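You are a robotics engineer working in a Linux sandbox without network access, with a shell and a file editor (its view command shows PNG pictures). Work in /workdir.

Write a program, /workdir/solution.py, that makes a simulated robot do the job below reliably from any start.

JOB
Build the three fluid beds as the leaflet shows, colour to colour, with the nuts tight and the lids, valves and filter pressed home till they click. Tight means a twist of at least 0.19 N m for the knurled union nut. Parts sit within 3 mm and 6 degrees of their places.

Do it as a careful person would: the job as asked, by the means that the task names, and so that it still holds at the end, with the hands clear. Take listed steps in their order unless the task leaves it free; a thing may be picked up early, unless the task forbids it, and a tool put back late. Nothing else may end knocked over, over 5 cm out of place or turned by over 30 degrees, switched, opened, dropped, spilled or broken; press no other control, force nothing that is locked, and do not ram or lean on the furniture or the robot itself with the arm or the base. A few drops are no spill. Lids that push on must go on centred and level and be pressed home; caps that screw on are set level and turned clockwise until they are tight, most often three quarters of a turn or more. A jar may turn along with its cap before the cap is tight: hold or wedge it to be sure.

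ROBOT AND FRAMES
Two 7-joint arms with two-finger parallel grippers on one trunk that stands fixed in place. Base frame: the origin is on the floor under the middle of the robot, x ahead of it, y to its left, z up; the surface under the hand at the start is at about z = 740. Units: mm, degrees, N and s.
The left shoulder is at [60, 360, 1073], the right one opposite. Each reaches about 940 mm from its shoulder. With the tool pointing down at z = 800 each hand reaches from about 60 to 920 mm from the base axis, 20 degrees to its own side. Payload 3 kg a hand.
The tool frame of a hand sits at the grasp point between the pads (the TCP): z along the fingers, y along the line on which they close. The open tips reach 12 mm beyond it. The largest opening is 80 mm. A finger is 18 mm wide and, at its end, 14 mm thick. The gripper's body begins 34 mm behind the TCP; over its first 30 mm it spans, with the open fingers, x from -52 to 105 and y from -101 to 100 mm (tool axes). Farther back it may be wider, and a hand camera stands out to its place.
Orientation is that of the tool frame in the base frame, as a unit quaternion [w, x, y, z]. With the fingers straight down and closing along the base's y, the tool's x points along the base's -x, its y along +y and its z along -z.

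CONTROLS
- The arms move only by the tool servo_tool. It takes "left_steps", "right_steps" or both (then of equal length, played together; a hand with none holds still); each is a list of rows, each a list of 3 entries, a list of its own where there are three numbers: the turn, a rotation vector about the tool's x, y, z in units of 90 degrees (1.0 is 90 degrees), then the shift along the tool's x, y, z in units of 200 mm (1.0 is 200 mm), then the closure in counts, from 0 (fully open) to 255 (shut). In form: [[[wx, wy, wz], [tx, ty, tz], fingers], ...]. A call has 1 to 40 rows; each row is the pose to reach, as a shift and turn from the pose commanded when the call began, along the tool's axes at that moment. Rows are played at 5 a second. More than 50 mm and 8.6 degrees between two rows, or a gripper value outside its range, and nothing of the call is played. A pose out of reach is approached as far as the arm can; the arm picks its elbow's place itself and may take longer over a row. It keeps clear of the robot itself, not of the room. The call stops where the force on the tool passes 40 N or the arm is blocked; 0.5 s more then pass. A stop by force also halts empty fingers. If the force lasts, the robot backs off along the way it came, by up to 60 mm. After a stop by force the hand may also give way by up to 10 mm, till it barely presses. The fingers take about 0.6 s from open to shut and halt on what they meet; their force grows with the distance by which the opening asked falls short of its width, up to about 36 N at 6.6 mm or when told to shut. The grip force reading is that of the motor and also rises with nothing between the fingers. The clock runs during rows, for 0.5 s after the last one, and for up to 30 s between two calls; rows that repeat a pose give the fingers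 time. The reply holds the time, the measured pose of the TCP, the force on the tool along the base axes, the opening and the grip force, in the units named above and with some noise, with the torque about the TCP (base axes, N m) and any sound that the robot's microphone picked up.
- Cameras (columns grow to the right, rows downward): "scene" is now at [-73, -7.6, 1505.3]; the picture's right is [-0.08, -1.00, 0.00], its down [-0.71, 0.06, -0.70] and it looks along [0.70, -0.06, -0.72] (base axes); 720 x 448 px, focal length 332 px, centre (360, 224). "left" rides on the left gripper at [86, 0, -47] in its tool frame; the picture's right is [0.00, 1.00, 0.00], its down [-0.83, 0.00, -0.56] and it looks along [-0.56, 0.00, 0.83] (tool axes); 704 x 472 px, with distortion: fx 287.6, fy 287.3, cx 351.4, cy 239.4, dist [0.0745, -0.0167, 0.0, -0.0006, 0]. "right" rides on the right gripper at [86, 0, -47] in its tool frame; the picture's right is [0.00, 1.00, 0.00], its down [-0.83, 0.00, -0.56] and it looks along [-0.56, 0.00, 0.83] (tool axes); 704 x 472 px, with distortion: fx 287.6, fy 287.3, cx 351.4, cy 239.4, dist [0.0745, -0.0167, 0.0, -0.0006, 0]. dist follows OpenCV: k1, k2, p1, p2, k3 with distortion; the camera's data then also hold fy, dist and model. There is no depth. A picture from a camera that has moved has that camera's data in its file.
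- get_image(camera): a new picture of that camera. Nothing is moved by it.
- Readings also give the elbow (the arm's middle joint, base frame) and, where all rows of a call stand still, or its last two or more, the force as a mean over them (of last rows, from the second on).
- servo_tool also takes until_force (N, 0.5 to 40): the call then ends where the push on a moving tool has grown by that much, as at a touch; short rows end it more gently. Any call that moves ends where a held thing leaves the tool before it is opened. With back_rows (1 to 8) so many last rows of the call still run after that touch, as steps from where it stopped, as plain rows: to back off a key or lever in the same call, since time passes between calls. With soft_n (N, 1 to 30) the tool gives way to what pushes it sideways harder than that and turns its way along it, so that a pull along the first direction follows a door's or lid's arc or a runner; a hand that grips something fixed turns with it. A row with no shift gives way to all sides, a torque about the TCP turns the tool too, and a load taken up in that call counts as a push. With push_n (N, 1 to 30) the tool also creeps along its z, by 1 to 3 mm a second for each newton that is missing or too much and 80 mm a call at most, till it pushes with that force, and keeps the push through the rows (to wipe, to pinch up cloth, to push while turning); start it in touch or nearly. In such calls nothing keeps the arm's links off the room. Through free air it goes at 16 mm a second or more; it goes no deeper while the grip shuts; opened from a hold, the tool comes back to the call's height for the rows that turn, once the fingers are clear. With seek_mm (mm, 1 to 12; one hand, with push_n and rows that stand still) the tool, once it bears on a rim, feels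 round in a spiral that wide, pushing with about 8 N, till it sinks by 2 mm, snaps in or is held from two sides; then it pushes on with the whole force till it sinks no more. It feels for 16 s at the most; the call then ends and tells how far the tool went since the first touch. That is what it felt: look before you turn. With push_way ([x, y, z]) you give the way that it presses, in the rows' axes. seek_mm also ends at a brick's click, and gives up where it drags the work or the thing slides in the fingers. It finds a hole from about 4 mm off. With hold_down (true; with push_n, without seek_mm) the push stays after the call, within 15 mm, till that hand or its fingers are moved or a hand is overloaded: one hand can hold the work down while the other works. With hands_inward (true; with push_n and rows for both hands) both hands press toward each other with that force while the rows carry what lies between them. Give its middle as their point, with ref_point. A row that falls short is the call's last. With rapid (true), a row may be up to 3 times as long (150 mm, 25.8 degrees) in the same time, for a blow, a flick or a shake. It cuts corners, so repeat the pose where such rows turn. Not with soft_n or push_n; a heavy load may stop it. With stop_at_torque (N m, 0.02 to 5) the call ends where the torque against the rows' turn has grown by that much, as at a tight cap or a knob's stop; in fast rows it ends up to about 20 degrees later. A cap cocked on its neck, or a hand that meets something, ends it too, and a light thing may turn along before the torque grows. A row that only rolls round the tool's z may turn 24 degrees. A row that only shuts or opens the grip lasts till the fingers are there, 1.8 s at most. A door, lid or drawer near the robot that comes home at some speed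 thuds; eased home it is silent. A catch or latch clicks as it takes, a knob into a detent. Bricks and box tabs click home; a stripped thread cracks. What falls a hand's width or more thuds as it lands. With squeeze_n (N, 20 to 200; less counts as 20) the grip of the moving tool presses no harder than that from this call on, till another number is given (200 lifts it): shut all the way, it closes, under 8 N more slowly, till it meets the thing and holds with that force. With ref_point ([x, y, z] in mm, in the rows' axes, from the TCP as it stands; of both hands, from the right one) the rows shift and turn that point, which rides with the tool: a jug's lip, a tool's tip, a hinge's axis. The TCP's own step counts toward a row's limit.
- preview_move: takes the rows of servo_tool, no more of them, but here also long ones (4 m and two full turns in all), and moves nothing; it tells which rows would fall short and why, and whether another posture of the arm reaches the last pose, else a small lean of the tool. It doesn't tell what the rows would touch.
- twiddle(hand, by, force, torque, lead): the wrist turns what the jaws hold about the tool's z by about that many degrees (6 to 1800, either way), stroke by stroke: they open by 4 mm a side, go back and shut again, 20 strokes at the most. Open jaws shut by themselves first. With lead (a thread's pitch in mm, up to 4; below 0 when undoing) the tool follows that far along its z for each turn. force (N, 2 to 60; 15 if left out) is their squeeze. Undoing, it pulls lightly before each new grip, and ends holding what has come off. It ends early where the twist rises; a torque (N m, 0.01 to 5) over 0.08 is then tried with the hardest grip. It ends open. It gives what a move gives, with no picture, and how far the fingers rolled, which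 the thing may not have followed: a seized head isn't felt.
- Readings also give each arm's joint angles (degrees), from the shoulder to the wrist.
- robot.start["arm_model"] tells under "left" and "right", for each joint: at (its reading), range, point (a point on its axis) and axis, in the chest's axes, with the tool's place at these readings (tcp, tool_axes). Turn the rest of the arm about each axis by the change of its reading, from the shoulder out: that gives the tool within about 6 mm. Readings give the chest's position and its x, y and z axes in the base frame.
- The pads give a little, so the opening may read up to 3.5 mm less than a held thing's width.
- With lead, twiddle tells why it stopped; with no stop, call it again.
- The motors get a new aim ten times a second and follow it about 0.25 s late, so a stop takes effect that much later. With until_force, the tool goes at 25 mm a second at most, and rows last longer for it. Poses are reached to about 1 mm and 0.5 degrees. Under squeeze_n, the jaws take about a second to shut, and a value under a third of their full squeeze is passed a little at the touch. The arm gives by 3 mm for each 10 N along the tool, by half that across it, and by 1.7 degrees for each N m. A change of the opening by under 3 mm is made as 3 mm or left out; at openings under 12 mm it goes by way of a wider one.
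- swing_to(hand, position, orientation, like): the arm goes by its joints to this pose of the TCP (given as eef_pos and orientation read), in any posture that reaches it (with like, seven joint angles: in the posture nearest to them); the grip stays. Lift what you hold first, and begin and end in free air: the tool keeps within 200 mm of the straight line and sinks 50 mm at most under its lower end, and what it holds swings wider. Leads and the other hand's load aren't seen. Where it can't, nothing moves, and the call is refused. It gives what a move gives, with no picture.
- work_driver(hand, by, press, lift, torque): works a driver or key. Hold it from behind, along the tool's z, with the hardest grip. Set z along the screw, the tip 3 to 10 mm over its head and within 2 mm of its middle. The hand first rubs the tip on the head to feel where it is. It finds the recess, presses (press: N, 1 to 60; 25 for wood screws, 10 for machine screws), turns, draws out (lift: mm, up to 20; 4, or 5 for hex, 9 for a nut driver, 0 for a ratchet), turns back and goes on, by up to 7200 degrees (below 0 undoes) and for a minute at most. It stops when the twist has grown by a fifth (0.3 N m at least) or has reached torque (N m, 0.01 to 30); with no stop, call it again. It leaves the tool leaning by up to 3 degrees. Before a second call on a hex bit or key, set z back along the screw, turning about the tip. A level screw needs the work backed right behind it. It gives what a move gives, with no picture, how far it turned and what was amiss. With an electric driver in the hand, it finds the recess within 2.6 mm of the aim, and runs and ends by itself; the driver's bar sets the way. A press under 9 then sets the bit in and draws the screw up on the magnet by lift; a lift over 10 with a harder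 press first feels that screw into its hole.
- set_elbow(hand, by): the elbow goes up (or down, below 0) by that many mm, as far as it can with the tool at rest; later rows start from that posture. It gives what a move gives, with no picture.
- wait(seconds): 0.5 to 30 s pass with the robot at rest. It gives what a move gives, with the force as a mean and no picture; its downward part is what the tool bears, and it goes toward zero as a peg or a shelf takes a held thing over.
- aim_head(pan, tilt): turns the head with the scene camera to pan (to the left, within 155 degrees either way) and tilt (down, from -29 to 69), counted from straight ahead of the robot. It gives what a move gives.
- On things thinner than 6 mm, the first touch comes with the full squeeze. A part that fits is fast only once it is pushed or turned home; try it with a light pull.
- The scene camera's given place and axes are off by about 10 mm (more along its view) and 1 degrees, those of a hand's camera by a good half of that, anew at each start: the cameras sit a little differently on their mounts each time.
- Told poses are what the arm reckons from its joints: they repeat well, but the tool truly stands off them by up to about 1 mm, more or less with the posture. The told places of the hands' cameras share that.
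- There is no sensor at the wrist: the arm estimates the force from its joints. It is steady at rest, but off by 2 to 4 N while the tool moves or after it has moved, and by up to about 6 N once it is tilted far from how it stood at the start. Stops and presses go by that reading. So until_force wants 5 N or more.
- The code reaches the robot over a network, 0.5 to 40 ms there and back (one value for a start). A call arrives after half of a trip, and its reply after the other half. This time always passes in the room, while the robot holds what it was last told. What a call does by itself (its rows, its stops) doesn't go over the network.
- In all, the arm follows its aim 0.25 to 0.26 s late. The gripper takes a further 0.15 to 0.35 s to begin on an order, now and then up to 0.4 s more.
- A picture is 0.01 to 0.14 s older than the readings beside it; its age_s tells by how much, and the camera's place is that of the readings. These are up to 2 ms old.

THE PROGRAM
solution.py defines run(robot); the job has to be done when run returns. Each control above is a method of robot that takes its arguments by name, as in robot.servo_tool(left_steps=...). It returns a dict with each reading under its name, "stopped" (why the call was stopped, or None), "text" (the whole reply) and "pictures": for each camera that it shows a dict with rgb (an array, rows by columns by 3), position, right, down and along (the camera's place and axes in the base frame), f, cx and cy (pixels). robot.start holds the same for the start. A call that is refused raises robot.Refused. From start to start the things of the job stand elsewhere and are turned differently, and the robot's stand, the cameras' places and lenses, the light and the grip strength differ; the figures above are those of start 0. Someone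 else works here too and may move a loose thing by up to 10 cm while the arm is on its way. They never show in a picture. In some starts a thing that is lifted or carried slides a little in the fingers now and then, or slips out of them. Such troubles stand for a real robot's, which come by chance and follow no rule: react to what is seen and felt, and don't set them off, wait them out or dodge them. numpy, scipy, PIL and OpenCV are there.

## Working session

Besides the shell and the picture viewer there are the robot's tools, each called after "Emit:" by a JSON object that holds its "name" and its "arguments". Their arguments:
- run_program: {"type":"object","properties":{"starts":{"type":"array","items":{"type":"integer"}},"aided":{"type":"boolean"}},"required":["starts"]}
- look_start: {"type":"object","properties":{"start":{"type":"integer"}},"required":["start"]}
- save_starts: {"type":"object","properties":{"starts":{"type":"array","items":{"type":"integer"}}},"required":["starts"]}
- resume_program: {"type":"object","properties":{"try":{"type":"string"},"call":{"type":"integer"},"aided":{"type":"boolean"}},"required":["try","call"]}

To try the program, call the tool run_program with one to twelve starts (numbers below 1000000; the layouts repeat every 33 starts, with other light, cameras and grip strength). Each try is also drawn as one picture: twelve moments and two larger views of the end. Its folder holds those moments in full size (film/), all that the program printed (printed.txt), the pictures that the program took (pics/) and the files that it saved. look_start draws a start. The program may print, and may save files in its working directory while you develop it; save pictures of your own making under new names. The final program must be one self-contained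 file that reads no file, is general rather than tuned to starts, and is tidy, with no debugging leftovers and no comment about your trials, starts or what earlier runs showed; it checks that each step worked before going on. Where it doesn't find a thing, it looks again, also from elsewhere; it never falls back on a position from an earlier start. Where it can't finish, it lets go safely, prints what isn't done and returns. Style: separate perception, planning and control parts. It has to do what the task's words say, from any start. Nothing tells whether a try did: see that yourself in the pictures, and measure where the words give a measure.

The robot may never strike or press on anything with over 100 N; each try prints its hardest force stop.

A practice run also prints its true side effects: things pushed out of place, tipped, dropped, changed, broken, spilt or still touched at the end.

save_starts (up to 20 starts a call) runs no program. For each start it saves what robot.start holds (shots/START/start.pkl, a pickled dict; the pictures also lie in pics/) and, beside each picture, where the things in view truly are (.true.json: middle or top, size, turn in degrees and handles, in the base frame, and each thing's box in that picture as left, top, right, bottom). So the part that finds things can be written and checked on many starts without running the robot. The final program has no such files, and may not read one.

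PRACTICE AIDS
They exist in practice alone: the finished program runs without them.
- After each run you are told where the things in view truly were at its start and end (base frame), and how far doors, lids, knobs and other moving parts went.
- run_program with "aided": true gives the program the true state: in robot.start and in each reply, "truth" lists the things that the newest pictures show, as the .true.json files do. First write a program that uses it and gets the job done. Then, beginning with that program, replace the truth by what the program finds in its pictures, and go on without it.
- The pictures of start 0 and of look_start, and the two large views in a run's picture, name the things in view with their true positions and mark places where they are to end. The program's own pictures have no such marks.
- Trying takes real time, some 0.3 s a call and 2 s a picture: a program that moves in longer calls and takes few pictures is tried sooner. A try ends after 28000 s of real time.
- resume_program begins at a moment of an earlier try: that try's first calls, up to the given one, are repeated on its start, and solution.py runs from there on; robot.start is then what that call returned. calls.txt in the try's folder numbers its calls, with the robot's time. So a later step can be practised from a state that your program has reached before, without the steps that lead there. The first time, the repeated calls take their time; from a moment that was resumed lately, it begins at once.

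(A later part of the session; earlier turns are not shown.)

```bash
cd /workdir/dev; cat src/g_plan.py src/h_arm.py
```

```text
# ======================================================================================
# Planning: clearance, grasps, free spots and routes
# ======================================================================================

HAND_BODY = np.vstack(
    [grid_points([-18, 0, 18], np.linspace(-102, 102, 21), [-34, -58, -83, -108]),
     grid_points([-52, -42, -32], [-16, 0, 16], [-45, -62, -80]),
     grid_points([-25, 0, 25], [-90, -68], [-115, -155])]
    + [grid_points([x], [-13, 0, 13], [z]) for x, z in
       [(35, -85), (55, -75), (73, -61), (85, -55), (97, -49), (103, -58), (109, -68), (90, -82)]]
    + [circle(np.array([0, 0, z]), radius, 12)[0] for z, radius in [(-110, 45), (-150, 50), (-200, 65), (-250, 65)]])

# The fingertips' height over the foot of a standing part, and where along a lying part they may take it.
TIP_HEIGHT = {"disc": 5.5, "ring": 4.5, "tube": 40.0, "nut": 12.0, "lid": 8.0, "valve": 25.0, "filter": 30.0}
RING_GRIP = 43.8  # The soft ring is held by a set opening, so that it stays round.
STATIONS = {"valve": (12, 16, 8, -3, -7), "filter": (4, -4, 12, -12, 17, -20)}

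# Leans of the hand: to stand a valve or the filter up, to get at an awkward part, to tip one over.
RAISING_LEAN, AWKWARD_LEANS, TIPPING_LEANS = -47.0, (0, 10, -15, 20, 30, -30, 42, -47), (-50, -45, 40, 45)

# A fitted tube keeps the palm off its nut, so the pads' corners take the nut from the side, just short of its axis.
PAD_CORNER, NUT_SHORTFALL, NUT_GRIP_HEIGHT = np.array([-9.0, 0.0, 12.0]), 4.0, 28.0


@lru_cache(maxsize=200)
def hand_points(opening):
    depths, *outline = np.array(FINGER_SECTIONS, float)[::-1].T
    fingers = []
    for z, side in product((12, 7, 2, -5, -14, -24), (1, -1)):
        half, inner, outer = (np.interp(z, depths, values) for values in outline)
        fingers.append(grid_points(np.linspace(-half, half, 5), side * (opening / 2 + np.linspace(inner, outer, 4)), [z]))
    return np.vstack(fingers + [HAND_BODY])


def hand_at(position, rotation, opening):
    return hand_points(round(opening)) @ rotation.T + position


def clearance(points, solids, enough=20.0):
    for solid in solids:
        if not isinstance(solid, Body) or ((points - solid.centre) ** 2).sum(1).min() < (40 + enough) ** 2:
            enough = min(enough, float(solid.distance(points).min()))
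    return enough


def view_pose(target, distance, yaw, lean):
    rotation = tool_rotation(yaw, lean)
    return target - rotation @ (CAMERA_PLACE + distance * CAMERA_SIGHT), rotation


def centred(held):
    """How a part sits in the tool's frame once the pads have closed on it."""
    axis = held.axis if abs(held.axis[1]) > 0.7 else unit(held.axis * [1, 0, 1])
    return replace(held, centre=held.centre * [1, 0, 1], axis=axis)


def by_cost(grasps, like):
    """Grasps from best to worst, in favour of those turned like the given rotation."""
    return sorted(grasps, key=lambda g: g.cost - (0 if like is None else np.trace(like.T @ g.rotation) > 2.97))


def lean_for(held, elevation):
    """The lean of the hand that brings a held part's axis nearest to this elevation, and what is left."""
    leans = np.radians(np.arange(-50, 50.1, 0.25))
    heights = -held.axis[0] * np.sin(leans) - held.axis[2] * np.cos(leans)
    misses = np.abs(np.degrees(np.arcsin(np.clip(heights, -1, 1))) - elevation)
    best = np.argmin(misses + 10 * np.abs(leans))
    return float(np.degrees(leans[best])), float(misses[best])


def holding_pose(held, centre, yaw, elevation=90.0):
    """The tool's pose that puts a held part's middle at `centre`."""
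    rotation = tool_rotation(yaw, lean_for(held, elevation)[0])
    return centre - rotation @ held.centre, rotation


def fitting_pose(held, seat, frame, yaw):
    """The tool's pose when it has brought a held part as far into its seat as it can."""
    position, rotation = holding_pose(held, frame.to_base(seat.centre), yaw)
    return at_height(position, max(position[2], frame.origin[2] + RELEASE_HEIGHT.get(seat.kind, 0))), rotation


def resting_pose(held, spot, yaw, elevation):
    """The tool's pose that puts a held part on this spot of the table, or as near it as the fingers allow."""
    part = held.carried(*holding_pose(held, spot, yaw, elevation)).resting_on(spot[2])
    position, rotation = holding_pose(held, part.centre, yaw, elevation)
    return position + max(spot[2] + 1 - hand_at(position, rotation, 70)[:, 2].min(), 0) * UP, rotation


def resting_elevation(part):
    """How a part is to be put down. An overturned one is righted by way of its side."""
    if part.kind in STATIONS:
        return LYING_SLOPE.get(part.kind, 0.0)
    return 90.0 if part.tilt < 135 else 0.0


def grip_lines(part):
    """Ways to take a part: yaw, place of the fingertips, width between the pads, room needed, drawback."""
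    for yaw in np.arange(0, 360, 15) + (heading(part.axis) if part.tilt > 5 else 0):
        skew = abs(direction(yaw + 90) @ part.axis)
        if abs(part.axis[2]) > 0.8:
            along = (TIP_HEIGHT[part.kind] if part.axis[2] > 0 else 3) - part.layers[-1][1]
            tips = part.centre + along * part.axis * np.sign(part.axis[2])
            width = part.girth(along, 99) if part.axis[2] > 0 else 2 * part.radius
            if skew < 0.1:
                yield yaw, tips, width, width, 0.0
        elif skew < 0.52:
            for rank, station in enumerate(STATIONS.get(part.kind, (0, 15) if part.kind == "tube" else (0,))):
                width = part.girth(station - 8, station + 8)
                for depth, drawback in ((min(width / 2 - 1.8, 11), 0), (3.5, 2)):
                    yield (yaw, part.centre + station * part.axis - depth * UP, width, width + 20 * skew,
                           drawback + 0.6 * rank + 10 * skew)
        elif skew > 0.95 and part.kind in STATIONS:
            length = part.layers[-1][1] - part.layers[0][0]
            for shift in (0, 2, -2, 4, -4, 6, -6):
                yield (yaw, at_height(part.centre + shift * direction(yaw), part.foot + 2), length, length + 2,
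                       2.5 + 0.3 * abs(shift) + 60 * (1 - skew))


@dataclass
class Grasp:
    side: str
    position: np.ndarray
    rotation: np.ndarray
    width: float
    opening: float
    held: Body
    cost: float


@dataclass
class Strokes:
    """How a hand turns a nut: from the first yaw to the last, again and again."""
    side: str
    axis_point: np.ndarray
    lean: float
    first: float
    last: float

    def pose(self, yaw):
        rotation = tool_rotation(yaw, self.lean)
        return self.axis_point - NUT_SHORTFALL * direction(yaw) - rotation @ (PAD_CORNER + [0, 0.8, 0]), rotation

    def arc(self, start, end, shift=np.zeros(3), sink=0.0):
        shares = np.linspace(0, 1, int(np.ceil(abs(end - start) / 6)) + 1)[1:]
        poses = [self.pose(start + (end - start) * share) for share in shares]
        return [(position + shift - sink * share * UP, rotation) for (position, rotation), share in zip(poses, shares)]


class Planner:
    def __init__(self, bench, reaches):
        self.bench, self.reaches = bench, reaches

    def solids(self, side, but=None):
        return self.bench.fixtures(side) + [part for part in self.bench.loose if part is not but]

    def comfortable(self, side, position, rotation, margin=8.0):
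        reach = self.reaches[side]
        return (reach.allows(position, rotation) and reach.sign * position[1] > -260
                and (rotation[2, 2] < -0.9 or reach.posture(position, rotation)[1] > margin))

    def grasps(self, part, side, leans, solids, room=1.3, drawbacks=99.0):
        """The grasps by one arm that keep clear of these solids."""
        reach, table, found = self.reaches[side], self.bench.manifold(side).table, []
        if clearance(part.rim_points() + 8 * UP, [s for s in solids if s in self.bench.loose]) < -1:
            return []
        for (yaw, tips, width, span, drawback), lean in product(list(grip_lines(part)), leans):
            rotation, edge = tool_rotation(yaw, lean), 9 * np.clip(lean / 40, -1, 1)
            position = tips - rotation @ [edge, 0, 12]
            position[2] += max(table + 1.5 - (position + rotation @ [9 * np.sign(lean), 0, 12])[2], 0)
            if drawback > drawbacks or not reach.allows(position, rotation):
                continue
            held = centred(part.held_by(position, rotation))
            for gap in (6, 3):
                points = hand_at(position, rotation, span + 2 * gap)
                free = clearance(points, solids, 6.0)
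                if free > room and points[-len(HAND_BODY):, 2].min() > table + 6 and clearance(points, [part]) > 1:
                    cost = (drawback + 0.05 * abs(lean) + 0.01 * abs(reach.roll(position, yaw) + 20)
                            + 0.1 * max(reach.stretch(position, rotation) - 690, 0)
                            - 0.7 * free - 0.3 * gap - 0.004 * reach.sign * position[1])
                    found.append(Grasp(side, position, rotation, width, span + 2 * gap, held, cost))
        return found

    def fitting_yaw(self, held, seat, side):
        """The yaw at which a hand can bring a held part into its seat, or None."""
        frame = self.bench.frames[side]
        centre = frame.to_base(seat.centre)
        solids = [s for s in self.solids(side) if not (isinstance(s, Body) and flat_distance(s.centre, centre) < 5)]
        for room, yaw in product((8, 3), (0, -20, 20, -45, 45, -70, -90)):
            yaw = frame.yaw + self.reaches[side].sign * yaw
            position, rotation = fitting_pose(held, seat, frame, yaw)
            if (clearance(hand_at(position, rotation, 2 * held.radius + 12), solids) > room
                    and self.comfortable(side, position, rotation)):
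                return yaw
        return None

    def fitting_grasp(self, part, seat, sides, like=None, solids=None):
        """A grasp from which the part can go straight into its seat, or None."""
        lean = 0.0 if part.tilt < 20 else RAISING_LEAN
        if lean and part.kind not in STATIONS:
            return None
        grasps = [grasp for side in sides for grasp in
                  self.grasps(part, side, [lean], solids or self.solids(side, part), drawbacks=0.5)]
        for grasp in by_cost(grasps, like):
            if (lean_for(grasp.held, 90)[1] < 1 and self.comfortable(grasp.side, grasp.position, grasp.rotation, 14)
                    and self.fitting_yaw(grasp.held, seat, grasp.side) is not None):
                return grasp
        return None

    def moving_grasp(self, part, sides, like=None, solids=None, room=1.3):
        """Any grasp from which the part can be put down as it should lie, or None."""
        elevation = resting_elevation(part)
        leans = TIPPING_LEANS if abs(90 - part.tilt - elevation) > 50 else AWKWARD_LEANS
        grasps = [grasp for side in sides
                  for grasp in self.grasps(part, side, leans, solids or self.solids(side, part), room)]
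        for grasp in by_cost(grasps, like):
            if lean_for(grasp.held, elevation)[1] < 12 and self.comfortable(grasp.side, grasp.position, grasp.rotation):
                return grasp
        return None

    def free_spots(self, side, near):
        """Places on the table with room all round, away from the work, the nearest first."""
        bench = self.bench
        spots = Map(bench.low, bench.high, 20.0).points.reshape(-1, 3) + bench.manifold(side).table * UP
        room = np.min([solid.distance(spots + 5 * UP) for solid in self.solids(side)], 0)
        edge = bench.clutter.to_edge[bench.clutter.patch.index(spots)]
        cost = np.linalg.norm(spots - near, axis=1) - 3 * np.minimum(room, 80)
        good = (room > 45) & (edge > 90) & (bench.manifold().plate.beyond(spots) > 100)
        return spots[good][np.argsort(cost[good])]

    def resting_place(self, held, elevation, side, near):
        """The spot and yaw at which a hand can put a part down so that it is easy to take up again for fitting."""
        solids = self.solids(side)
        seats = [seat for seat in self.bench.open_seats() if (seat.kind, seat.colour) == (held.kind, held.colour)]
        kinds = list(HEIGHTS)
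        lasting = self.bench.fixtures(side, self.bench.seats) + [
            part for part in self.bench.loose if kinds.index(part.kind) >= kinds.index(held.kind)]
        offset = heading(holding_pose(held, near, 0, elevation)[1] @ held.axis) if elevation < 45 else 0
        for spot, course in product(self.free_spots(side, near), (0, -30, 30, -60, -90, -120, -150)):
            yaw = course * self.reaches[side].sign - offset
            pose = resting_pose(held, spot, yaw, elevation)
            if not self.reaches[side].allows(*pose, 25) or clearance(hand_at(*pose, 70), solids) < 8:
                continue
            part = held.carried(*pose).resting_on(spot[2])
            upright = elevation > 45 or held.kind in STATIONS
            if self.comfortable(side, *pose) and (
                    self.fitting_grasp(part, seats[0], self.reaches, solids=lasting) if upright
                    else self.moving_grasp(part, self.reaches, solids=solids)):
                return spot, yaw
        raise Trouble(f"there is no free place for the {held}")

    def blocker(self, part):
        """The loose part that is most in the way of taking this one, or None."""
        grasp = self.moving_grasp(part, self.reaches, solids=self.bench.fixtures(None))
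        if grasp is None:
            return None
        points = np.vstack([hand_at(grasp.position, grasp.rotation, grasp.opening), part.rim_points() + 8 * UP])
        return self.nearest_loose(points, but=part)

    def nearest_loose(self, points, but=None):
        others = [part for part in self.bench.loose if part is not but and clearance(points, [part]) < 5]
        return min(others, key=lambda part: clearance(points, [part]), default=None)

    def hemmed_in(self):
        """A loose part that no hand could take once the beds stand, or None."""
        beds = [seat for seat in self.bench.seats if seat.kind != "filter"]
        return next((part for part in self.bench.loose
                     if not self.moving_grasp(part, self.reaches, solids=self.bench.fixtures(None, beds), room=4)), None)

    def nut_strokes(self, nut, loose):
        """The longest strokes with which a hand can turn this nut among these loose parts."""
        options = []
        for side, lean in product(self.reaches, (50, 38)):
            frame = self.bench.frames[side]
            plan = Strokes(side, frame.to_base(at_height(nut.centre, NUT_GRIP_HEIGHT)), lean, frame.yaw, frame.yaw)
            solids = self.bench.fixtures(side, [body for body in self.bench.fitted if body is not nut]) + loose

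            def possible(yaw):
                return clearance(hand_at(*plan.pose(yaw), 68), solids) > 4 and self.comfortable(side, *plan.pose(yaw))

            if possible(frame.yaw):
                for step in (8, 4, 2, 1, 0.5):
                    while plan.first - frame.yaw < 32 and possible(plan.first + step):
                        plan.first += step
                    while frame.yaw - plan.last < 32 and possible(plan.last - step):
                        plan.last -= step
            options.append(plan)
        return max(options, key=lambda plan: min(plan.first - plan.last, 30)
                   + 0.01 * self.reaches[plan.side].sign * plan.axis_point[1])

    def nut_blocker(self, nut):
        plan = self.nut_strokes(nut, [])
        yaw = self.bench.frames[plan.side].yaw
        part = self.nearest_loose(np.vstack([hand_at(*pose, 68) for pose in plan.arc(yaw + 14, yaw - 8)]))
        if part is None:
            raise Trouble("no hand can get at a nut")
        return part

    def tamping_pose(self, part, opening, side):
        """The tool's pose with its fingertips on a part's top, one of them on its high side."""
        solids = [s for s in self.solids(side) if not (isinstance(s, Body) and flat_distance(s.centre, part.centre) < 9)]
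        across = heading(part.axis) + 90 if part.tilt > 4 else 0.0
        for lean, spin in product((0, 15, 25), (0, 180, 30, -30, 150, -150, 60, -60, 90, -90)):
            rotation = tool_rotation(across + spin, lean)
            position = at_height(part.centre, part.top) - rotation @ (PAD_CORNER if lean else [0, 0, 12])
            if clearance(hand_at(position - 5 * UP, rotation, opening), solids) > 4 and self.comfortable(side, position, rotation):
                return position, rotation
        raise Trouble(f"the {part} can't be pressed")

    def overlook(self, side, target, distance, yaw, lean):
        """A pose, as near to the wish as may be, from which the hand's camera looks down on a point."""
        solids = self.solids(side)
        for more, extra, spin in product((0, 15, -15, 30, -30, 45, -55), (0, 50, 110), (0, 45, -45, 90, -90, 180)):
            position, rotation = view_pose(target, distance + extra, yaw + spin, np.clip(lean + more, -50, 50))
            if self.comfortable(side, position, rotation) and clearance(hand_at(position, rotation, 80), solids) > 15:
                return position, rotation
        raise Trouble("a place on the table can't be looked at")

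    def route(self, side, start, goal, opening, held):
        """Waypoints that go up, across as low as is safe, and down."""
        reach, solids = self.reaches[side], self.solids(side)
        cloud = np.vstack([hand_points(round(opening))] + ([held.rim_points()] if held else []))
        (p0, r0), (p1, r1) = start, goal

        def safe(position, rotation):
            points = cloud @ rotation.T + position
            room = min(12.0, 1 + 0.2 * min(flat_distance(position, p0), flat_distance(position, p1)))
            return (reach.allows(position, rotation, -3) and points[:, 2].min() > TABLE_Z + 12
                    and clearance(points, solids) > room and clearance(points - 10 * UP, solids) > 0)

        for back, lift in product((0, 60, 140, 240), (0, 20, 40, 60, 85, 115, 160, 220)):
            height = max(p0[2], p1[2]) + lift
            stops = [(at_height(p0, height), r0), (at_height(p1, height), r1)]
            if back:
                front = max(p0[0], p1[0]) - back
                stops[1:1] = [(np.minimum(position, [front, np.inf, np.inf]), rotation) for position, rotation in stops]
            if all(safe(*pose) for a, b in zip(stops, stops[1:]) for pose in reach.between(a, b, 15, 8)):
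                return stops + [goal]
        raise Trouble(f"there is no free way for the {side} hand")
# ======================================================================================
# Control
# ======================================================================================

class Arm:
    """One arm with its jaws and camera."""

    def __init__(self, robot, side):
        self.robot, self.side = robot, side
        self.reach = Reach(robot.start, side)
        self.mount = np.zeros(6)
        self.clicked = self.dropped = False
        self._take(robot.start)
        self._aim_at_reading()
        self.opening = self.width

    @property
    def pose(self):
        return self.position, self.rotation

    def _take(self, reply):
        w, x, y, z = reply[self.side + "_orientation"]
        self.position = np.array(reply[self.side + "_eef_pos"], float)
        self.rotation = Rotation.from_quat([x, y, z, w]).as_matrix()
        self.force = np.array(reply[self.side + "_contact_force"], float)
        self.moment = np.array(reply[self.side + "_moment"], float)
        self.forearm_roll = float(reply[self.side + "_joint angles"][4])
        self.width = float(reply[self.side + "_width"])
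        self.clicked |= bool(re.search(r"heard:.*(snap|click)", reply["text"]))

    def _aim_at_reading(self):
        self.aim, self.aim_rotation = self.position.copy(), self.rotation.copy()

    def _play(self, rows, **options):
        """Plays rows of (position, rotation, opening) in one call; gives why it stopped, or None."""
        steps = [[(Rotation.from_matrix(self.aim_rotation.T @ rotation).as_rotvec() / (np.pi / 2)).tolist(),
                  (self.aim_rotation.T @ (position - self.aim) / 200).tolist(),
                  int(np.clip(round(255 * (1 - opening / 80)), 0, 255))] for position, rotation, opening in rows]
        try:
            reply = self.robot.servo_tool(**{self.side + "_steps": steps}, **options)
        except self.robot.Refused as refusal:
            raise Trouble(f"a move was refused: {refusal}") from refusal
        self._take(reply)
        self.aim, self.aim_rotation, self.opening = rows[-1]
        stopped = reply["stopped"] or ("out of reach" if "out of reach" in reply["text"] else None)
        if stopped or np.linalg.norm(self.position - self.aim) > 3 + 0.6 * np.linalg.norm(self.force):
            self._aim_at_reading()
        self.dropped |= "left the tool" in (stopped or "")
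        return stopped

    def follow(self, waypoints, pace=35.0, rest=0, **options):
        """Goes straight from waypoint to waypoint, `pace` mm a row; gives why it stopped, or None."""
        poses = [(self.aim, self.aim_rotation)]
        for waypoint in waypoints:
            poses += self.reach.between(poses[-1], waypoint, pace, 8.0)
        rows = [(*pose, self.opening) for pose in poses[1:] + poses[-1:] * rest]
        while rows:
            count = 1
            while count < min(40, len(rows)) and np.trace(self.aim_rotation.T @ rows[count][1]) > -0.9:
                count += 1
            stopped = self._play(rows[:count], **options)
            if stopped:
                return stopped
            rows = rows[count:]
        return None

    def travel(self, waypoints, **options):
        """A move that is expected to meet nothing."""
        stopped = self.follow(waypoints, **options)
        if stopped:
            raise Trouble(f"the {self.side} arm was stopped: {stopped}")

    def shift(self, by, **options):
        self.travel([(self.aim + by, self.aim_rotation)], **options)

    def settle(self, position, rotation, tolerance=0.25, pace=12.0):
        """Goes to a pose and corrects what the arm's friction leaves over."""
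        gain = 1.0
        for _ in range(5):
            error = position - self.position
            twist = Rotation.from_matrix(rotation @ self.rotation.T).as_rotvec()
            if np.abs(error).max() < tolerance and np.degrees(np.linalg.norm(twist)) < 2 * tolerance:
                return
            self.travel([(self.aim + gain * error, Rotation.from_rotvec(gain * twist).as_matrix() @ self.aim_rotation)],
                        pace=pace, rest=2)
            gain = 0.7

    def lower(self, z, pace=3.0, force=7.0):
        """Goes straight down to z or to a touch; tells how far above z it ended."""
        goal = self.aim + (z - self.position[2]) * UP
        self.follow([(goal, self.aim_rotation)], pace=pace, rest=1, until_force=force)
        return self.position[2] - z

    def press(self, force):
        """Bears down harder and harder, till something clicks or the force is reached."""
        for _ in range(12):
            if self.clicked or self.force[2] > force:
                break
            if self.follow([(self.aim - np.clip((force - self.force[2]) / 3, 1.5, 4) * UP, self.aim_rotation)], 2.0, 1):
                break
        self.relax()

    def relax(self):
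        """Takes the push off without moving the tool much."""
        self.follow([(at_height(self.aim, max(self.aim[2], self.position[2])), self.aim_rotation)], pace=5.0)

    def jaws(self, opening, then=()):
        """Sets the opening, and then goes through any poses that are given."""
        if abs(opening - self.opening) > 0.5 or then:
            here = self.aim, self.aim_rotation
            self._play([(*pose, min(opening, 80.0)) for pose in [here] + (list(then) or [here])])

    def shut(self, squeeze=200):
        self._play([(self.aim, self.aim_rotation, 0.0)] * 2, squeeze_n=squeeze)

    def twist(self, arc, axis_point, limit):
        """Turns what is gripped clockwise along an arc, up to a torque; gives the torque about the upright axis."""
        def torque():
            return (self.moment + np.cross(self.position - axis_point, self.force) / 1000)[2]

        before = torque()
        stopped = self._play([(*pose, self.opening) for pose in arc], stop_at_torque=limit)
        if stopped and "torque" not in stopped and "left the tool" not in stopped:
            raise Trouble(f"the {self.side} arm was stopped: {stopped}")
        return limit if "torque" in (stopped or "") else torque() - before

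    def take_posture(self, position, rotation):
        """Goes by the joints to a nearby pose in free air, and has the elbow well placed there."""
        x, y, z, w = Rotation.from_matrix(rotation).as_quat().tolist()
        try:
            self._take(self.robot.swing_to(hand=self.side, position=position.tolist(), orientation=[w, x, y, z],
                                           like=self.reach.posture(position, rotation)[0].tolist()))
        except self.robot.Refused:
            return
        self._aim_at_reading()

    def look(self):
        picture = self.robot.get_image(camera=self.side)["pictures"][self.side]
        return View(picture, self.mount, (*self.pose, self.width))
```

```bash
cd /workdir/dev; cat src/i_job.py
```

```text
# ======================================================================================
# The job
# ======================================================================================

# Views of the manifold for a camera's calibration: yaw, lean, distance.
CALIBRATION_VIEWS = [(0, -20, 260), (35, -15, 200), (0, 15, 210), (-45, -15, 190), (-95, 0, 230), (-135, 0, 230)]
# Where each camera looks to cover its half of the table, in the manifold's frame.
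SURVEY_SPOTS = {"left": [(-170, 60), (30, 60), (170, 60), (170, 310), (10, 310), (-170, 310)],
                "right": [(-170, -160), (30, -160), (170, -160), (170, -400), (10, -400), (-170, -400)]}
# Sideways tries, in mm, when a part meets the rim of its seat.
FEELERS = [np.zeros(3)] + [radius * direction(azimuth) for radius, azimuth in
                           [(0.8, 0), (0.8, 180), (0.8, 90), (0.8, 270), (1.6, 0), (1.6, 180), (1.3, 45), (1.3, 135),
                            (1.3, 225), (1.3, 315), (2.4, 0), (2.4, 180), (1.6, 90), (1.6, 270)]]
SNAP_KINDS, SNAP_FORCE = ("lid", "valve", "filter"), 32.0
# The opening at which the fingertips bear on a part's top.
TAMP_OPENING = {"disc": 10, "ring": 10, "tube": 22, "nut": 45, "lid": 10, "valve": 0, "filter": 0}
TIGHT_TORQUE, TORQUE_LIMIT = 0.28, 0.5
ATTEMPTS = 7


def is_tight(torques, needed):
    """A nut is tight when, after most of its travel, the torque limit has ended two strokes or many were hard."""
    return len(torques) > 0.95 * needed and (sum(torque >= TORQUE_LIMIT for torque in torques[-5:]) >= 2
                                             or np.mean(torques[-8:]) > TIGHT_TORQUE)


class Job:
    def __init__(self, robot):
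        self.robot = robot
        self.arms = {side: Arm(robot, side) for side in ("left", "right")}
        self.arm = None
        self.held = None
        self.bench = self.planner = None
        self.tight = []

    # ---------------------------------------------------------------- getting about

    def park(self, arm):
        home = np.array([400.0, 440.0 * arm.reach.sign, 1050.0])
        arm.follow([(at_height(arm.aim, max(arm.aim[2], 930.0)), arm.aim_rotation)])
        arm.follow([(np.minimum(arm.aim, [620.0, np.inf, np.inf]), arm.aim_rotation), (home, TOOL_DOWN)], pace=48.0)
        arm.take_posture(home, TOOL_DOWN)

    def use(self, side):
        if self.arm and (self.arm.side != side or abs(self.arm.forearm_roll) > 100):
            self.park(self.arm)
        self.arm = self.arms[side]
        return self.arm

    def go(self, position, rotation):
        arm = self.arm
        arm.travel(self.planner.route(arm.side, arm.pose, (position, rotation), arm.width, self.held),
                   pace=25.0 if self.held else 40.0, rest=1)

    def look_down(self, side, target, distance=190.0, yaw=0.0, lean=-20.0):
        self.use(side)
        self.go(*self.planner.overlook(side, target, distance, yaw, lean))
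        return self.arm.look()

    # ---------------------------------------------------------------- finding things

    def survey(self):
        for arm in self.arms.values():
            self.park(arm)
        rough = self.find_manifold()
        frames, views = {}, []
        for side in ("right", "left"):
            frames[side], close_views = self.calibrate_hand(self.use(side), rough)
            views += close_views
            for x, y in SURVEY_SPOTS[side]:
                views.append(self.look_from_high(frames[side].to_base([x, y, -PLATE_HEIGHT]), 300, 0, -20))
        seats = plan_seats(collar_colours(close_views, frames["left"]))
        self.bench = Bench(frames, seats, views)
        self.planner = Planner(self.bench, {side: arm.reach for side, arm in self.arms.items()})
        self.find_missing()

    def find_manifold(self):
        for pan, tilt in ((0, 47), (-20, 42), (20, 52)):
            self.robot.aim_head(pan=pan, tilt=tilt)
            frame = spot_manifold(View(self.robot.get_image(camera="scene")["pictures"]["scene"]))
            if frame:
                return frame
        raise Trouble("the manifold is not to be seen")

    def look_from_high(self, target, distance, yaw, lean):
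        poses = [view_pose(target, distance, yaw, lean + more) for more in range(0, 55, 5)]
        self.arm.follow([next((pose for pose in poses if self.arm.reach.allows(*pose, 8)), poses[-1])], rest=2)
        return self.arm.look()

    def calibrate_hand(self, arm, frame):
        views, holes = [], []
        for spin in (0, -15, 15):
            for yaw, lean, distance in CALIBRATION_VIEWS:
                view = self.look_from_high(frame.to_base([-35, -20, 0]), distance,
                                           frame.yaw + arm.reach.sign * (yaw + spin), lean)
                pixels = find_holes(view, frame, *((30, 2) if views else (60, 8)))
                if pixels is not None:
                    frame = frame if views else frame_from_holes(view, pixels, frame.origin[2])
                    views, holes = views + [view], holes + [pixels]
            if len(views) >= 4:
                fitted, mount, quality = calibrate(views, holes, frame)
                if quality > 0.65:
                    arm.mount = mount
                    return fitted, views
                views, holes = [], []
        raise Trouble(f"the {arm.side} camera can't make out the manifold")

    def find_missing(self, near=None):
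        """Looks for parts that aren't accounted for: round one place first, then all over the table."""
        bench = self.bench
        looks = [(self.arm.side, near, distance, yaw) for distance, yaw in ((260, 0), (300, -90 * self.arm.reach.sign))
                 if near is not None]
        looks += [(side, bench.frames[side].to_base([x + shift, y, 0]), 280, yaw * self.arms[side].reach.sign)
                  for shift, yaw in ((-40, -60), (20, -150))
                  for side in sorted(self.arms, key=lambda side: side != self.arm.side) for x, y in SURVEY_SPOTS[side]]
        views = []
        for side, target, distance, yaw in looks:
            if not bench.missing():
                return
            try:
                views = views[-3:] + [self.look_down(side, at_height(target, TABLE_Z), distance, yaw)]
            except Trouble:
                continue
            bench.search(views, side)
        if bench.missing():
            raise Trouble("can't find: " + ", ".join(" ".join(name).strip() for name in bench.missing()))

    # ---------------------------------------------------------------- picking and putting down

    def take(self, part, plan):
        """Picks a part up. `plan(sides)` gives the grasp, anew after each closer look."""
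        grasp = plan(self.arms)
        arm = self.use(grasp.side)
        arm.jaws(80)
        views = [self.look_down(arm.side, part.centre, 190, tool_yaw(grasp.rotation), 5 if part.kind == "tube" else -20)]
        self.bench.clutter.carve(views)
        for closer in (True, False):
            self.bench.measure(part, views, arm.side)
            grasp = plan([arm.side], grasp.rotation)
            if grasp is None:
                raise Trouble(f"the {part} can't be taken as planned")
            if closer or not np.allclose(grasp.rotation, arm.rotation, atol=0.1):
                self.go(at_height(grasp.position, max(part.top + 32, grasp.position[2] + 45)), grasp.rotation)
            arm.jaws(grasp.opening)
            if closer:
                views.append(arm.look())
        self.grip(part, grasp)

    def grip(self, part, grasp):
        arm = self.arm
        arm.settle(at_height(grasp.position, arm.position[2]), grasp.rotation, tolerance=0.7)
        if arm.lower(grasp.position[2], pace=5.0) > 2.5:
            arm.shift(30 * UP)
            raise Trouble(f"the fingers met something beside the {part}")
        arm.relax()
        arm.settle(at_height(grasp.position, max(arm.position[2] - 0.5, grasp.position[2])), grasp.rotation, 0.5)
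        self.bench.loose.remove(part)
        if part.kind == "ring":
            arm.jaws(RING_GRIP)
        else:
            arm.shut(200 if part.kind in SNAP_KINDS else 24)
        if abs(arm.width - grasp.width + 1) > 4.5:
            arm.jaws(grasp.opening)
            arm.shift(30 * UP)
            raise Trouble(f"the fingers missed the {part}")
        self.held, arm.dropped = centred(part.held_by(*arm.pose)), False
        arm.shift(30 * UP, pace=12.0)

    def look_at_held(self):
        """Brings the held part's pose in the fingers up to date; gives the view."""
        self.arm.shift(0 * UP, rest=1)
        view, part = self.arm.look(), self.held
        self.held = find_held(view, part, self.arm.pose)
        if self.held is None and self.arm.opening == 0 and self.arm.width > 6:
            self.held = part
        if self.held is None:
            raise Trouble(f"the {part} is not in the fingers")
        return view

    def put_down(self, elevation):
        arm = self.arm
        spot, yaw = self.planner.resting_place(self.held, elevation, arm.side, arm.position)
        self.go(*resting_pose(self.held, spot + 22 * UP, yaw, elevation))
        self.look_at_held()
        position, rotation = resting_pose(self.held, spot, yaw, elevation)
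        arm.travel([(position + 15 * UP, rotation)])
        arm.lower(position[2] + 0.3)
        arm.relax()
        self.bench.loose.append(self.held.carried(*arm.pose).resting_on(spot[2]))
        self.let_go(self.bench.loose[-1].top)

    def let_go(self, top):
        arm = self.arm
        arm.jaws(arm.width + 10)
        self.held = None
        arm.shift(max(top + 22 - arm.position[2], 15) * UP, pace=12.0)

    def set_aside(self, part, depth=0):
        """Moves a part to where it is easy to take, or else a part that is in its way."""
        if self.planner.moving_grasp(part, self.arms):
            self.take(part, partial(self.planner.moving_grasp, part))
            return self.put_down(resting_elevation(part))
        blocker = self.planner.blocker(part)
        if blocker is None or depth > 2:
            raise Trouble(f"no hand can get at the {part}")
        return self.set_aside(blocker, depth + 1)

    def fetch(self, seat):
        """Gets a part for this seat into a hand, held so that it can be fitted."""
        for _ in range(6):
            parts = [part for part in self.bench.loose if (part.kind, part.colour) == (seat.kind, seat.colour)]
            part = max(parts, key=lambda part: part.centre[1])
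            if self.planner.fitting_grasp(part, seat, self.arms):
                return self.take(part, partial(self.planner.fitting_grasp, part, seat))
            self.set_aside(part)
        raise Trouble(f"the {seat} can't be got hold of in the right way")

    # ---------------------------------------------------------------- fitting

    def line_up(self, seat):
        """Holds the part over its seat and measures both; gives the tool's last pose and how far in the part is then."""
        arm, bench = self.arm, self.bench
        frame, mouth = bench.frames[arm.side], at_height(seat.centre, HEIGHTS[seat.kind][1])
        yaw = self.planner.fitting_yaw(self.held, seat, arm.side)
        if yaw is not None:
            self.go(*holding_pose(self.held, frame.to_base(mouth) + 16 * UP, yaw))
            view = self.look_at_held()
            frame = refit_frame(view, frame, bench.fitted, [self.held.carried(*arm.pose)], frame.to_base(seat.centre))
        if yaw is None or lean_for(self.held, 90)[1] > 2 or self.planner.fitting_yaw(self.held, seat, arm.side) is None:
            raise Trouble(f"the {seat} sits badly in the fingers")
        position, rotation = fitting_pose(self.held, seat, frame, yaw)
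        return position, rotation, holding_pose(self.held, frame.to_base(mouth), yaw)[0][2] - position[2]

    def insert(self, seat):
        arm = self.arm
        position, rotation, depth = self.line_up(seat)
        above = position + (depth + 3) * UP
        arm.clicked = False
        for feeler in FEELERS:
            arm.settle(above + feeler, rotation)
            arm.lower(position[2] - (0 if seat.kind in RELEASE_HEIGHT else 3), pace=4.0 if depth > 20 else 2.0)
            if arm.position[2] - position[2] < min(0.5 * depth, 6):
                break
            arm.shift((above[2] - arm.aim[2]) * UP, pace=8.0)
        else:
            raise Trouble(f"the {seat} doesn't go into its seat")
        if seat.kind in SNAP_KINDS:
            arm.press(SNAP_FORCE)
        arm.relax()
        self.let_go(max(self.held.carried(*arm.pose).top, above[2] - 15))

    def fit(self, seat):
        self.fetch(seat)
        self.insert(seat)
        self.bench.fitted.append(replace(seat, centre=seat.centre + NUT_TRAVEL * UP * (seat.kind == "nut")))
        self.check(self.bench.fitted[-1])

    def inspect(self, body):
        """Looks at a fitted part, if need be from several sides; gives it as seen and how far too high it stands."""
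        bench, side = self.bench, self.arm.side
        frame, others = bench.frames[side], [other for other in bench.fitted if other is not body]
        for yaw in (0, -35, 35):
            view = self.look_down(side, frame.to_base(body.centre), 150, yaw, 0 if body.kind in ("disc", "ring") else 18)
            manifold = Manifold(refit_frame(view, frame, bench.fitted, [], frame.to_base(body.centre)), others)
            seen = find_seated(view, body, manifold)
            if seen:
                return seen, manifold.frame.from_base(seen.centre)[2] - body.centre[2]
        bench.fitted.remove(body)
        raise Trouble(f"the {body} is not in its seat")

    def check(self, body):
        """Makes sure that a part sits right and, if it is a push fit, has been pressed home."""
        for _ in range(3):
            seen, rise = self.inspect(body)
            if rise < 2.8 and seen.tilt < 6 and (self.arm.clicked or body.kind not in SNAP_KINDS):
                return
            if self.tamp(seen) < self.bench.frames[self.arm.side].origin[2] + body.top + 1.5:
                return
        self.bench.fitted.remove(body)
        self.bench.loose.append(seen)
        raise Trouble(f"the {body} doesn't go home")

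    def tamp(self, part):
        """Presses on a part with the fingertips; gives the height at which they then feel its top."""
        arm, opening = self.arm, TAMP_OPENING[part.kind]
        position, rotation = self.planner.tamping_pose(part, opening, arm.side)
        arm.jaws(opening)
        self.go(position + 10 * UP, rotation)
        arm.settle(position + 5 * UP, rotation, 0.4)
        arm.clicked = False
        arm.lower(position[2] - 25, pace=1.5)
        arm.press(SNAP_FORCE if part.kind in SNAP_KINDS else 7)
        felt = hand_at(*arm.pose, opening)[:, 2].min()
        arm.shift(35 * UP, pace=12.0)
        arm.jaws(60)
        return felt

    def tighten(self, nut):
        for _ in range(6):
            plan = self.planner.nut_strokes(nut, self.bench.loose)
            if plan.first - plan.last > 8:
                break
            self.set_aside(self.planner.nut_blocker(nut))
        self.use(plan.side)
        torques, needed = [], 360 * NUT_TRAVEL / NUT_PITCH / (plan.first - plan.last)
        while not is_tight(torques, needed):
            if len(torques) > 1.6 * needed + 10:
                raise Trouble("a nut doesn't come tight")
            self.work_nut(plan, torques, needed)
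        nut.centre = at_height(nut.centre, HEIGHTS["nut"][0])
        if self.inspect(nut)[1] > 2.5:
            raise Trouble("a nut is not down")
        self.tight.append(nut)

    def work_nut(self, plan, torques, needed):
        """One spell of strokes, which ends before the nearly straight wrist has wound itself up."""
        arm = self.arm
        yaw = middle = (plan.first + plan.last) / 2
        position, rotation = plan.pose(middle)
        arm.jaws(68)
        if np.linalg.norm(position + 110 * UP - arm.position) > 10:
            self.go(position + 110 * UP, tool_rotation(middle, 25))
        arm.take_posture(position + 110 * UP, rotation)
        arm.travel([(position + 60 * UP, rotation)], pace=25.0)
        try:
            if arm.lower(position[2], pace=5.0) > 3:
                raise Trouble("the hand met something beside a nut")
            drift, roll = np.zeros(3), arm.forearm_roll
            for _ in range(40):
                arm.jaws(66, then=plan.arc(yaw, plan.first, drift))
                error = plan.pose(plan.first)[0] - arm.position
                if np.linalg.norm(error) > 2:
                    arm.shift(0.7 * error)
                drift += error if np.linalg.norm(error) > 2 else 0.3 * error
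                arm.shut()
                sink = 0.5 + NUT_PITCH * (plan.first - plan.last) / 360
                torques.append(arm.twist(plan.arc(plan.first, plan.last, drift, sink), plan.axis_point, TORQUE_LIMIT))
                yaw = middle + wrap(tool_yaw(arm.rotation) - middle)
                if is_tight(torques, needed) or abs(arm.forearm_roll - roll) > 28:
                    break
        finally:
            arm.jaws(68, then=plan.arc(yaw, middle))
            arm.follow([(position + 110 * UP, rotation)], pace=20.0)
        arm.take_posture(position + 110 * UP, rotation)

    def make_room(self):
        for _ in self.bench.seats:
            part = self.planner.hemmed_in()
            if part:
                self.set_aside(part)

    # ---------------------------------------------------------------- the whole

    def empty_hand(self):
        if self.arm.dropped or self.arm.width < 6:
            self.held = None
        if self.held:
            self.put_down(resting_elevation(self.held.carried(*self.arm.pose)))

    def persist(self, step, *arguments):
        """Does a step; after a mishap it empties the hand, finds what was lost and tries again."""
        for remaining in range(ATTEMPTS - 1, -1, -1):
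            try:
                self.use(self.arm.side)
                self.empty_hand()
                self.find_missing(self.arm.position)
                return step(*arguments)
            except Trouble as trouble:
                if not remaining:
                    raise
                print(f"Trying again: {trouble}.")

    def build(self):
        self.survey()
        for kind in HEIGHTS:
            self.build_step(kind)

    def build_step(self, kind):
        if kind == "tube":
            self.persist(self.make_room)
        for seat in self.bench.open_seats():
            if seat.kind == kind:
                self.persist(self.fit, seat)
        for nut in self.slack_nuts():
            self.persist(self.tighten, nut)

    def slack_nuts(self):
        return [body for body in self.bench.fitted if body.kind == "nut" and body not in self.tight]

    def left_to_do(self):
        if self.bench is None:
            return "everything"
        counts = Counter([f"fit {seat}" for seat in self.bench.open_seats()] + ["tighten nut"] * len(self.slack_nuts()))
        return ", ".join(f"{step} ({count})" for step, count in counts.items())

    def withdraw(self):
        """Puts down whatever is held and takes the hand away."""
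        if self.arm:
            with suppress(Trouble):
                self.empty_hand()
            with suppress(Trouble):
                self.park(self.arm)


def run(robot):
    job = Job(robot)
    try:
        job.build()
        print("The three fluid beds are built.")
    except Trouble as trouble:
        print(f"Stopped: {trouble}. Not done: {job.left_to_do()}.")
    job.withdraw()
```

```bash
cd /workdir/dev; cat src/zz_debug.py build.sh ed.py x_nonuts.py load.py
```

```text
# ---- dev only: logging, records, checkpoints
import pickle as _pk, time as _tm, traceback as _tb, copy as _cp
np.set_printoptions(precision=1, suppress=True, linewidth=200)
_NAME={'disc':'porous disc','ring':'sealing ring','tube':'powder tube','nut':'knurled union nut','lid':'dust lid','valve':'needle valve','filter':'air filter'}
class _D: n=0; log=None; truth=[]; recs=[]; depth=0; job=None; clock=0; tag=''; t0=_tm.time(); troubles=0; subject=None; strokes=0
def _L(*a): print(f'{_D.n:4d} {_D.clock:6.0f}',' '*_D.depth,*a,file=_D.log,flush=True)
class _Rob:
    def __init__(s,r): s.r=r; s.start=r.start; s.Refused=r.Refused
    def __getattr__(s,name):
        def f(**kw):
            _D.n+=1
            if _tm.time()-_D.t0>_CAP*60: raise SystemError('time cap')
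            try: out=getattr(s.r,name)(**kw)
            except s.r.Refused as e: _L('REFUSED',name,e); raise
            _D.clock=out.get('clock',_D.clock)
            if name=='get_image': _D.truth=out.get('truth') or []; _D.pic=out['pictures'][kw['camera']]
            else:
                sd='left' if 'left_steps' in kw else 'right' if 'right_steps' in kw else kw.get('hand')
                if sd:
                    ex=[l for l in out['text'].split('\n') if 'heard' in l or 'reach' in l]
                    _L('  .',name[:5],sd[0],len(kw.get(sd+'_steps',[])),*[k[:7] for k in kw if k in('until_force','stop_at_torque')],np.array(out[sd+'_eef_pos']),'F',np.array(out[sd+'_contact_force']),'Mz',out[sd+'_moment'][2],'w',out[sd+'_width'],'q',np.array(out[sd+'_joint angles']).round().astype(int),'STOP '+out['stopped'] if out['stopped'] else '',*[e[-150:] for e in ex])
            return out
        return f
def _true(b):
    c=[t for t in _D.truth if t['name']==_NAME[b.kind]]
    if not c: return ''
    t=min(c,key=lambda t:np.linalg.norm(b.centre-t['centre'])); return f"true {t['centre']} tilt {t.get('tilt')} err {b.centre-t['centre']}"
def _show(x): return f'{x} {x.centre} t{x.tilt:.0f} h{heading(x.axis):.0f}' if isinstance(x,Body) else str(x) if isinstance(x,(str,np.ndarray,float,int)) else ''
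def _wrap(cls,name,after=None):
    f=getattr(cls,name)
    def g(self,*a,**k):
        _L(name,*map(_show,a)); _D.depth+=1; old=_D.tag
        _D.tag=name
        if name in('inspect','take'): _D.subject=a[0]
        try:
            r=f(self,*a,**k)
            if after: after(self,r,*a)
            return r
        except Trouble as e:
            if not getattr(e,'seen',0):
                _L('TROUBLE',e); e.seen=1; _D.troubles+=1
                if _D.troubles>_MAXT: raise SystemError('too many troubles')
            raise
        finally: _D.depth-=1; _D.tag=old
    setattr(cls,name,g)
def _state(j): return dict(n=_D.n,bench=j.bench,tight=j.tight,side=j.arm.side,arms={s:{k:v for k,v in a.__dict__.items() if k!='robot'} for s,a in j.arms.items()})
def _ckpt(j,*a):
    f=j.bench.clutter.field; j.bench.clutter.field=None
    _pk.dump(_plain(_state(j)),open(f'ck{_D.n}.pkl','wb')); j.bench.clutter.field=f; _L('CKPT',len(j.bench.fitted),len(j.tight))
def _plain(x,memo=None):
    memo={} if memo is None else memo
    if isinstance(x,(Body,Frame,Block,Bench,Clutter,Map,Reach)):
        if id(x) not in memo: memo[id(x)]={'__c':type(x).__name__,**{k:_plain(v,memo) for k,v in x.__dict__.items()}}
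        return memo[id(x)]
    if isinstance(x,dict): return {k:_plain(v,memo) for k,v in x.items()}
    if isinstance(x,list): return [_plain(v,memo) for v in x]
    return x
def _rich(x,memo=None):
    memo={} if memo is None else memo
    if isinstance(x,dict) and '__c' in x:
        if id(x) not in memo: o=memo[id(x)]=object.__new__(globals()[x['__c']]); o.__dict__.update({k:_rich(v,memo) for k,v in x.items() if k!='__c'})
        return memo[id(x)]
    if isinstance(x,dict): return {k:_rich(v,memo) for k,v in x.items()}
    if isinstance(x,list): return [_rich(v,memo) for v in x]
    return x
_look=Arm.look
def _look2(self):
    v=_look(self); j=_D.job; b=j.bench
    r=_plain(dict(n=_D.n,tag=_D.tag,side=self.side,pic={**_D.pic,'rgb':cv2.imencode('.png',v.rgb)[1]},mount=self.mount,tool=v.tool,truth=_D.truth,held=j.held,subject=_D.subject,frame=b and b.frames[self.side],fitted=b and b.fitted,loose=b and b.loose))
    _pk.dump(r,open(f'v{_D.n:04d}.pkl','wb')); _L('  look',_D.tag); return v
Arm.look=_look2
for _n in 'survey find_missing take put_down set_aside fit insert check tighten tamp'.split():
    if hasattr(Job,_n): _wrap(Job,_n)
_wrap(Job,'persist',_ckpt)
_wrap(Job,'grip',lambda j,r,p,g:_L('held',_show(j.held),g.side,'yaw',round(tool_yaw(g.rotation)),'lean',round(np.degrees(np.arcsin(-g.rotation[2,0]))),'open',round(g.opening)))
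_wrap(Job,'line_up',lambda j,r,s:_L('lined aim',j.held.carried(*r[:2]).centre,'nominal',j.bench.frames[j.arm.side].to_base(s.centre),'depth %.1f'%r[2]))
_fh=find_held
def find_held(v,h,pose):
    r=_fh(v,h,pose); _L('inhand',h,h.centre,'->',*((r.centre,'swing %.1f'%angle_between(h.axis,r.axis),'tilt %.1f'%r.carried(*pose).tilt,_true(r.carried(*pose))) if r else ('NONE',_true(h.carried(*pose))))); return r
_wrap(Job,'inspect',lambda j,r,b:_L('seen',_show(r[0]),'rise %.1f'%r[1],_true(r[0])))
_tw=Arm.twist
def _tw2(self,arc,ax,lim):
    r=_tw(self,arc,ax,lim); _D.strokes+=1; t=''
    if _PEEK and _D.strokes%_PEEK==0:
        self.robot.get_image(camera=self.side); c=[t for t in _D.truth if t['name']==_NAME['nut'] and flat_distance(t['centre'],ax)<20]
        t=c and (c[0]['centre'],c[0]['yaw'],c[0]['tilt'])
    _L('twist %.2f'%r,t); return r
Arm.twist=_tw2
_wrap(Bench,'measure',lambda b,r,p,*a:_L('->',_show(p),_true(p)))
_run=run; _init=Job.__init__
def _init2(self,robot): _D.job=self; _init(self,robot)
Job.__init__=_init2
def run(robot):
    _D.log=open('log.txt','w'); t0=_tm.time(); c0=_tm.process_time(); rob=_Rob(robot)
    try:
        if _RESUME:
            st=_rich(_pk.load(open(_RESUME,'rb'))); _D.n=st['n']
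            def init(j,robot):
                _D.job=j; j.robot=robot; j.arms={}
                for s,d in st['arms'].items(): a=j.arms[s]=object.__new__(Arm); a.__dict__.update({'dropped':False,'forearm_roll':0,**d}); a.robot=robot
                j.arm=j.arms[st['side']]; j.held=None; j.bench=st['bench']; j.tight=st['tight']; j.bench.clutter.carve([])
                j.planner=Planner(j.bench,{s:a.reach for s,a in j.arms.items()})
            Job.__init__=init; Job.survey=lambda j:None
        if _UNTIL:
            bs=Job.build_step; ks=list(HEIGHTS)
            def step(j,kind):
                if ks.index(kind)>ks.index(_UNTIL): raise SystemError('until')
                bs(j,kind)
            Job.build_step=step
        _run(rob)
    except Exception: _L(_tb.format_exc()); print(_tb.format_exc()[-500:])
    finally: print('real',round(_tm.time()-t0),'cpu',round(_tm.process_time()-c0))
#!/bin/bash
# build.sh -> final solution.py ; build.sh dbg [RESUME=abs.pkl] [UNTIL=kind] [CAP=minutes] [MAXT=troubles] [PEEK=strokes] [EXTRA=file] -> with logging
cd /workdir/dev
python - "$@" <<'PY'
import sys
a=sys.argv[1:]
s='\n\n\n'.join(open(f'src/{f}.py').read().strip('\n') for f in open('order.txt').read().split())+'\n'
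if a:
    o=dict(RESUME=None,UNTIL=None,CAP=50,MAXT=8,PEEK=0,EXTRA=None)
    for x in a[1:]:
        k,v=x.split('='); assert k in o; o[k]=int(v) if v.isdigit() else v
    s+='\n'+''.join(f'_{k}={v!r}\n' for k,v in o.items())+open('src/zz_debug.py').read()
    if o['EXTRA']: s+=open(o['EXTRA']).read()
compile(s,'solution.py','exec'); open('/workdir/solution.py','w').write(s); print(s.count('\n'),'lines')
PY
def edit(p,*pairs):
    s=open('/workdir/dev/src/'+p).read()
    for a,b in pairs:
        if isinstance(a,tuple):
            i=s.index(a[0]); j=s.index(a[1],i) if a[1] else len(s); s=s[:i]+b+s[j:]
        else:
            assert s.count(a)==1,(p,a,s.count(a)); s=s.replace(a,b)
    open('/workdir/dev/src/'+p,'w').write(s)
Job.slack_nuts=lambda j:[]
import pickle, glob, sys, time, numpy as np, cv2
np.set_printoptions(precision=2,suppress=True,linewidth=170)
def source(skip=('zz',)):
    g={'__name__':'sol'}
    import types; m=types.ModuleType('sol'); sys.modules['sol']=m
    for f in open('/workdir/dev/order.txt').read().split():
        exec(compile(open(f'/workdir/dev/src/{f}.py').read(),f'/workdir/dev/src/{f}.py','exec'),m.__dict__)
    return m
def rec(n):
    return pickle.load(open(glob.glob(f'/workdir/runs/01[2-4]_start{n}/rec.pkl')[0],'rb'))
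def views(S,R):
    cal={r['side']:r for r in R if r['tag']=='calib'}
    V=[S.View(r['pic'],cal[r['side']]['mount'],r['tool']) for r in R if r['tag'] in('cal','survey')]
    fr=S.Frame((cal['left']['frame'][0]+cal['right']['frame'][0])/2,(cal['left']['frame'][1]+cal['right']['frame'][1])/2)
    T={}
    for r in R:
        for t in r.get('truth') or []: T[(t['name'],tuple(np.round(np.array(t['centre'])/4)))]=t
    return V,fr,list(T.values())
def crop(S,v,bodies,at=None,half=45,out=300,screens=()):
    at=bodies[0].centre if at is None else at
    c=v.project(at); r=half*288/np.linalg.norm(at-v.place)*1.1; k=out/2/r
    A=np.array([[k,0,out/2-k*c[0]],[0,k,out/2-k*c[1]]]); im=cv2.warpAffine(v.rgb,A,(out,out),flags=cv2.INTER_CUBIC)
    for b in bodies:
        P=b.outline(v.place,3)[0]; P=P[S.unhidden(v,P,list(screens))] if screens else P
        for p in v.project(P)@A[:,:2].T+A[:,2]: cv2.circle(im,(int(round(p[0])),int(round(p[1]))),0,(0,255,255),-1)
    return im[::-1,::-1]
def sheet(ims,cols):
    ims=list(ims)+[ims[0]*0]*(-len(ims)%cols)
    cv2.imwrite('/tmp/m.png',np.vstack([np.hstack(ims[i:i+cols]) for i in range(0,len(ims),cols)])[...,::-1])
def rich(S,x,memo=None):
    memo={} if memo is None else memo
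    if isinstance(x,dict) and '__c' in x:
        if id(x) not in memo: o=memo[id(x)]=object.__new__(getattr(S,x['__c'])); o.__dict__.update({k:rich(S,v,memo) for k,v in x.items() if k!='__c'})
        return memo[id(x)]
    if isinstance(x,dict): return {k:rich(S,v,memo) for k,v in x.items()}
    if isinstance(x,list): return [rich(S,v,memo) for v in x]
    return x
def shots(S,pat,*tags):
    for f in sorted(glob.glob(f'/workdir/runs/{pat}/v*.pkl')):
        r=rich(S,pickle.load(open(f,'rb')))
        if tags and r['tag'] not in tags: continue
        r['pic']['rgb']=cv2.imdecode(r['pic']['rgb'],1); r['view']=S.View(r['pic'],r['mount'],r['tool']); r['file']=f[14:]
        yield r
NAME={'disc':'porous disc','ring':'sealing ring','tube':'powder tube','nut':'knurled union nut','lid':'dust lid','valve':'needle valve','filter':'air filter'}
def true_of(r,b):
    c=[t for t in r['truth'] if t['name']==NAME[b.kind]]
    return min(c,key=lambda t:np.linalg.norm(b.centre-t['centre'])) if c else None
```

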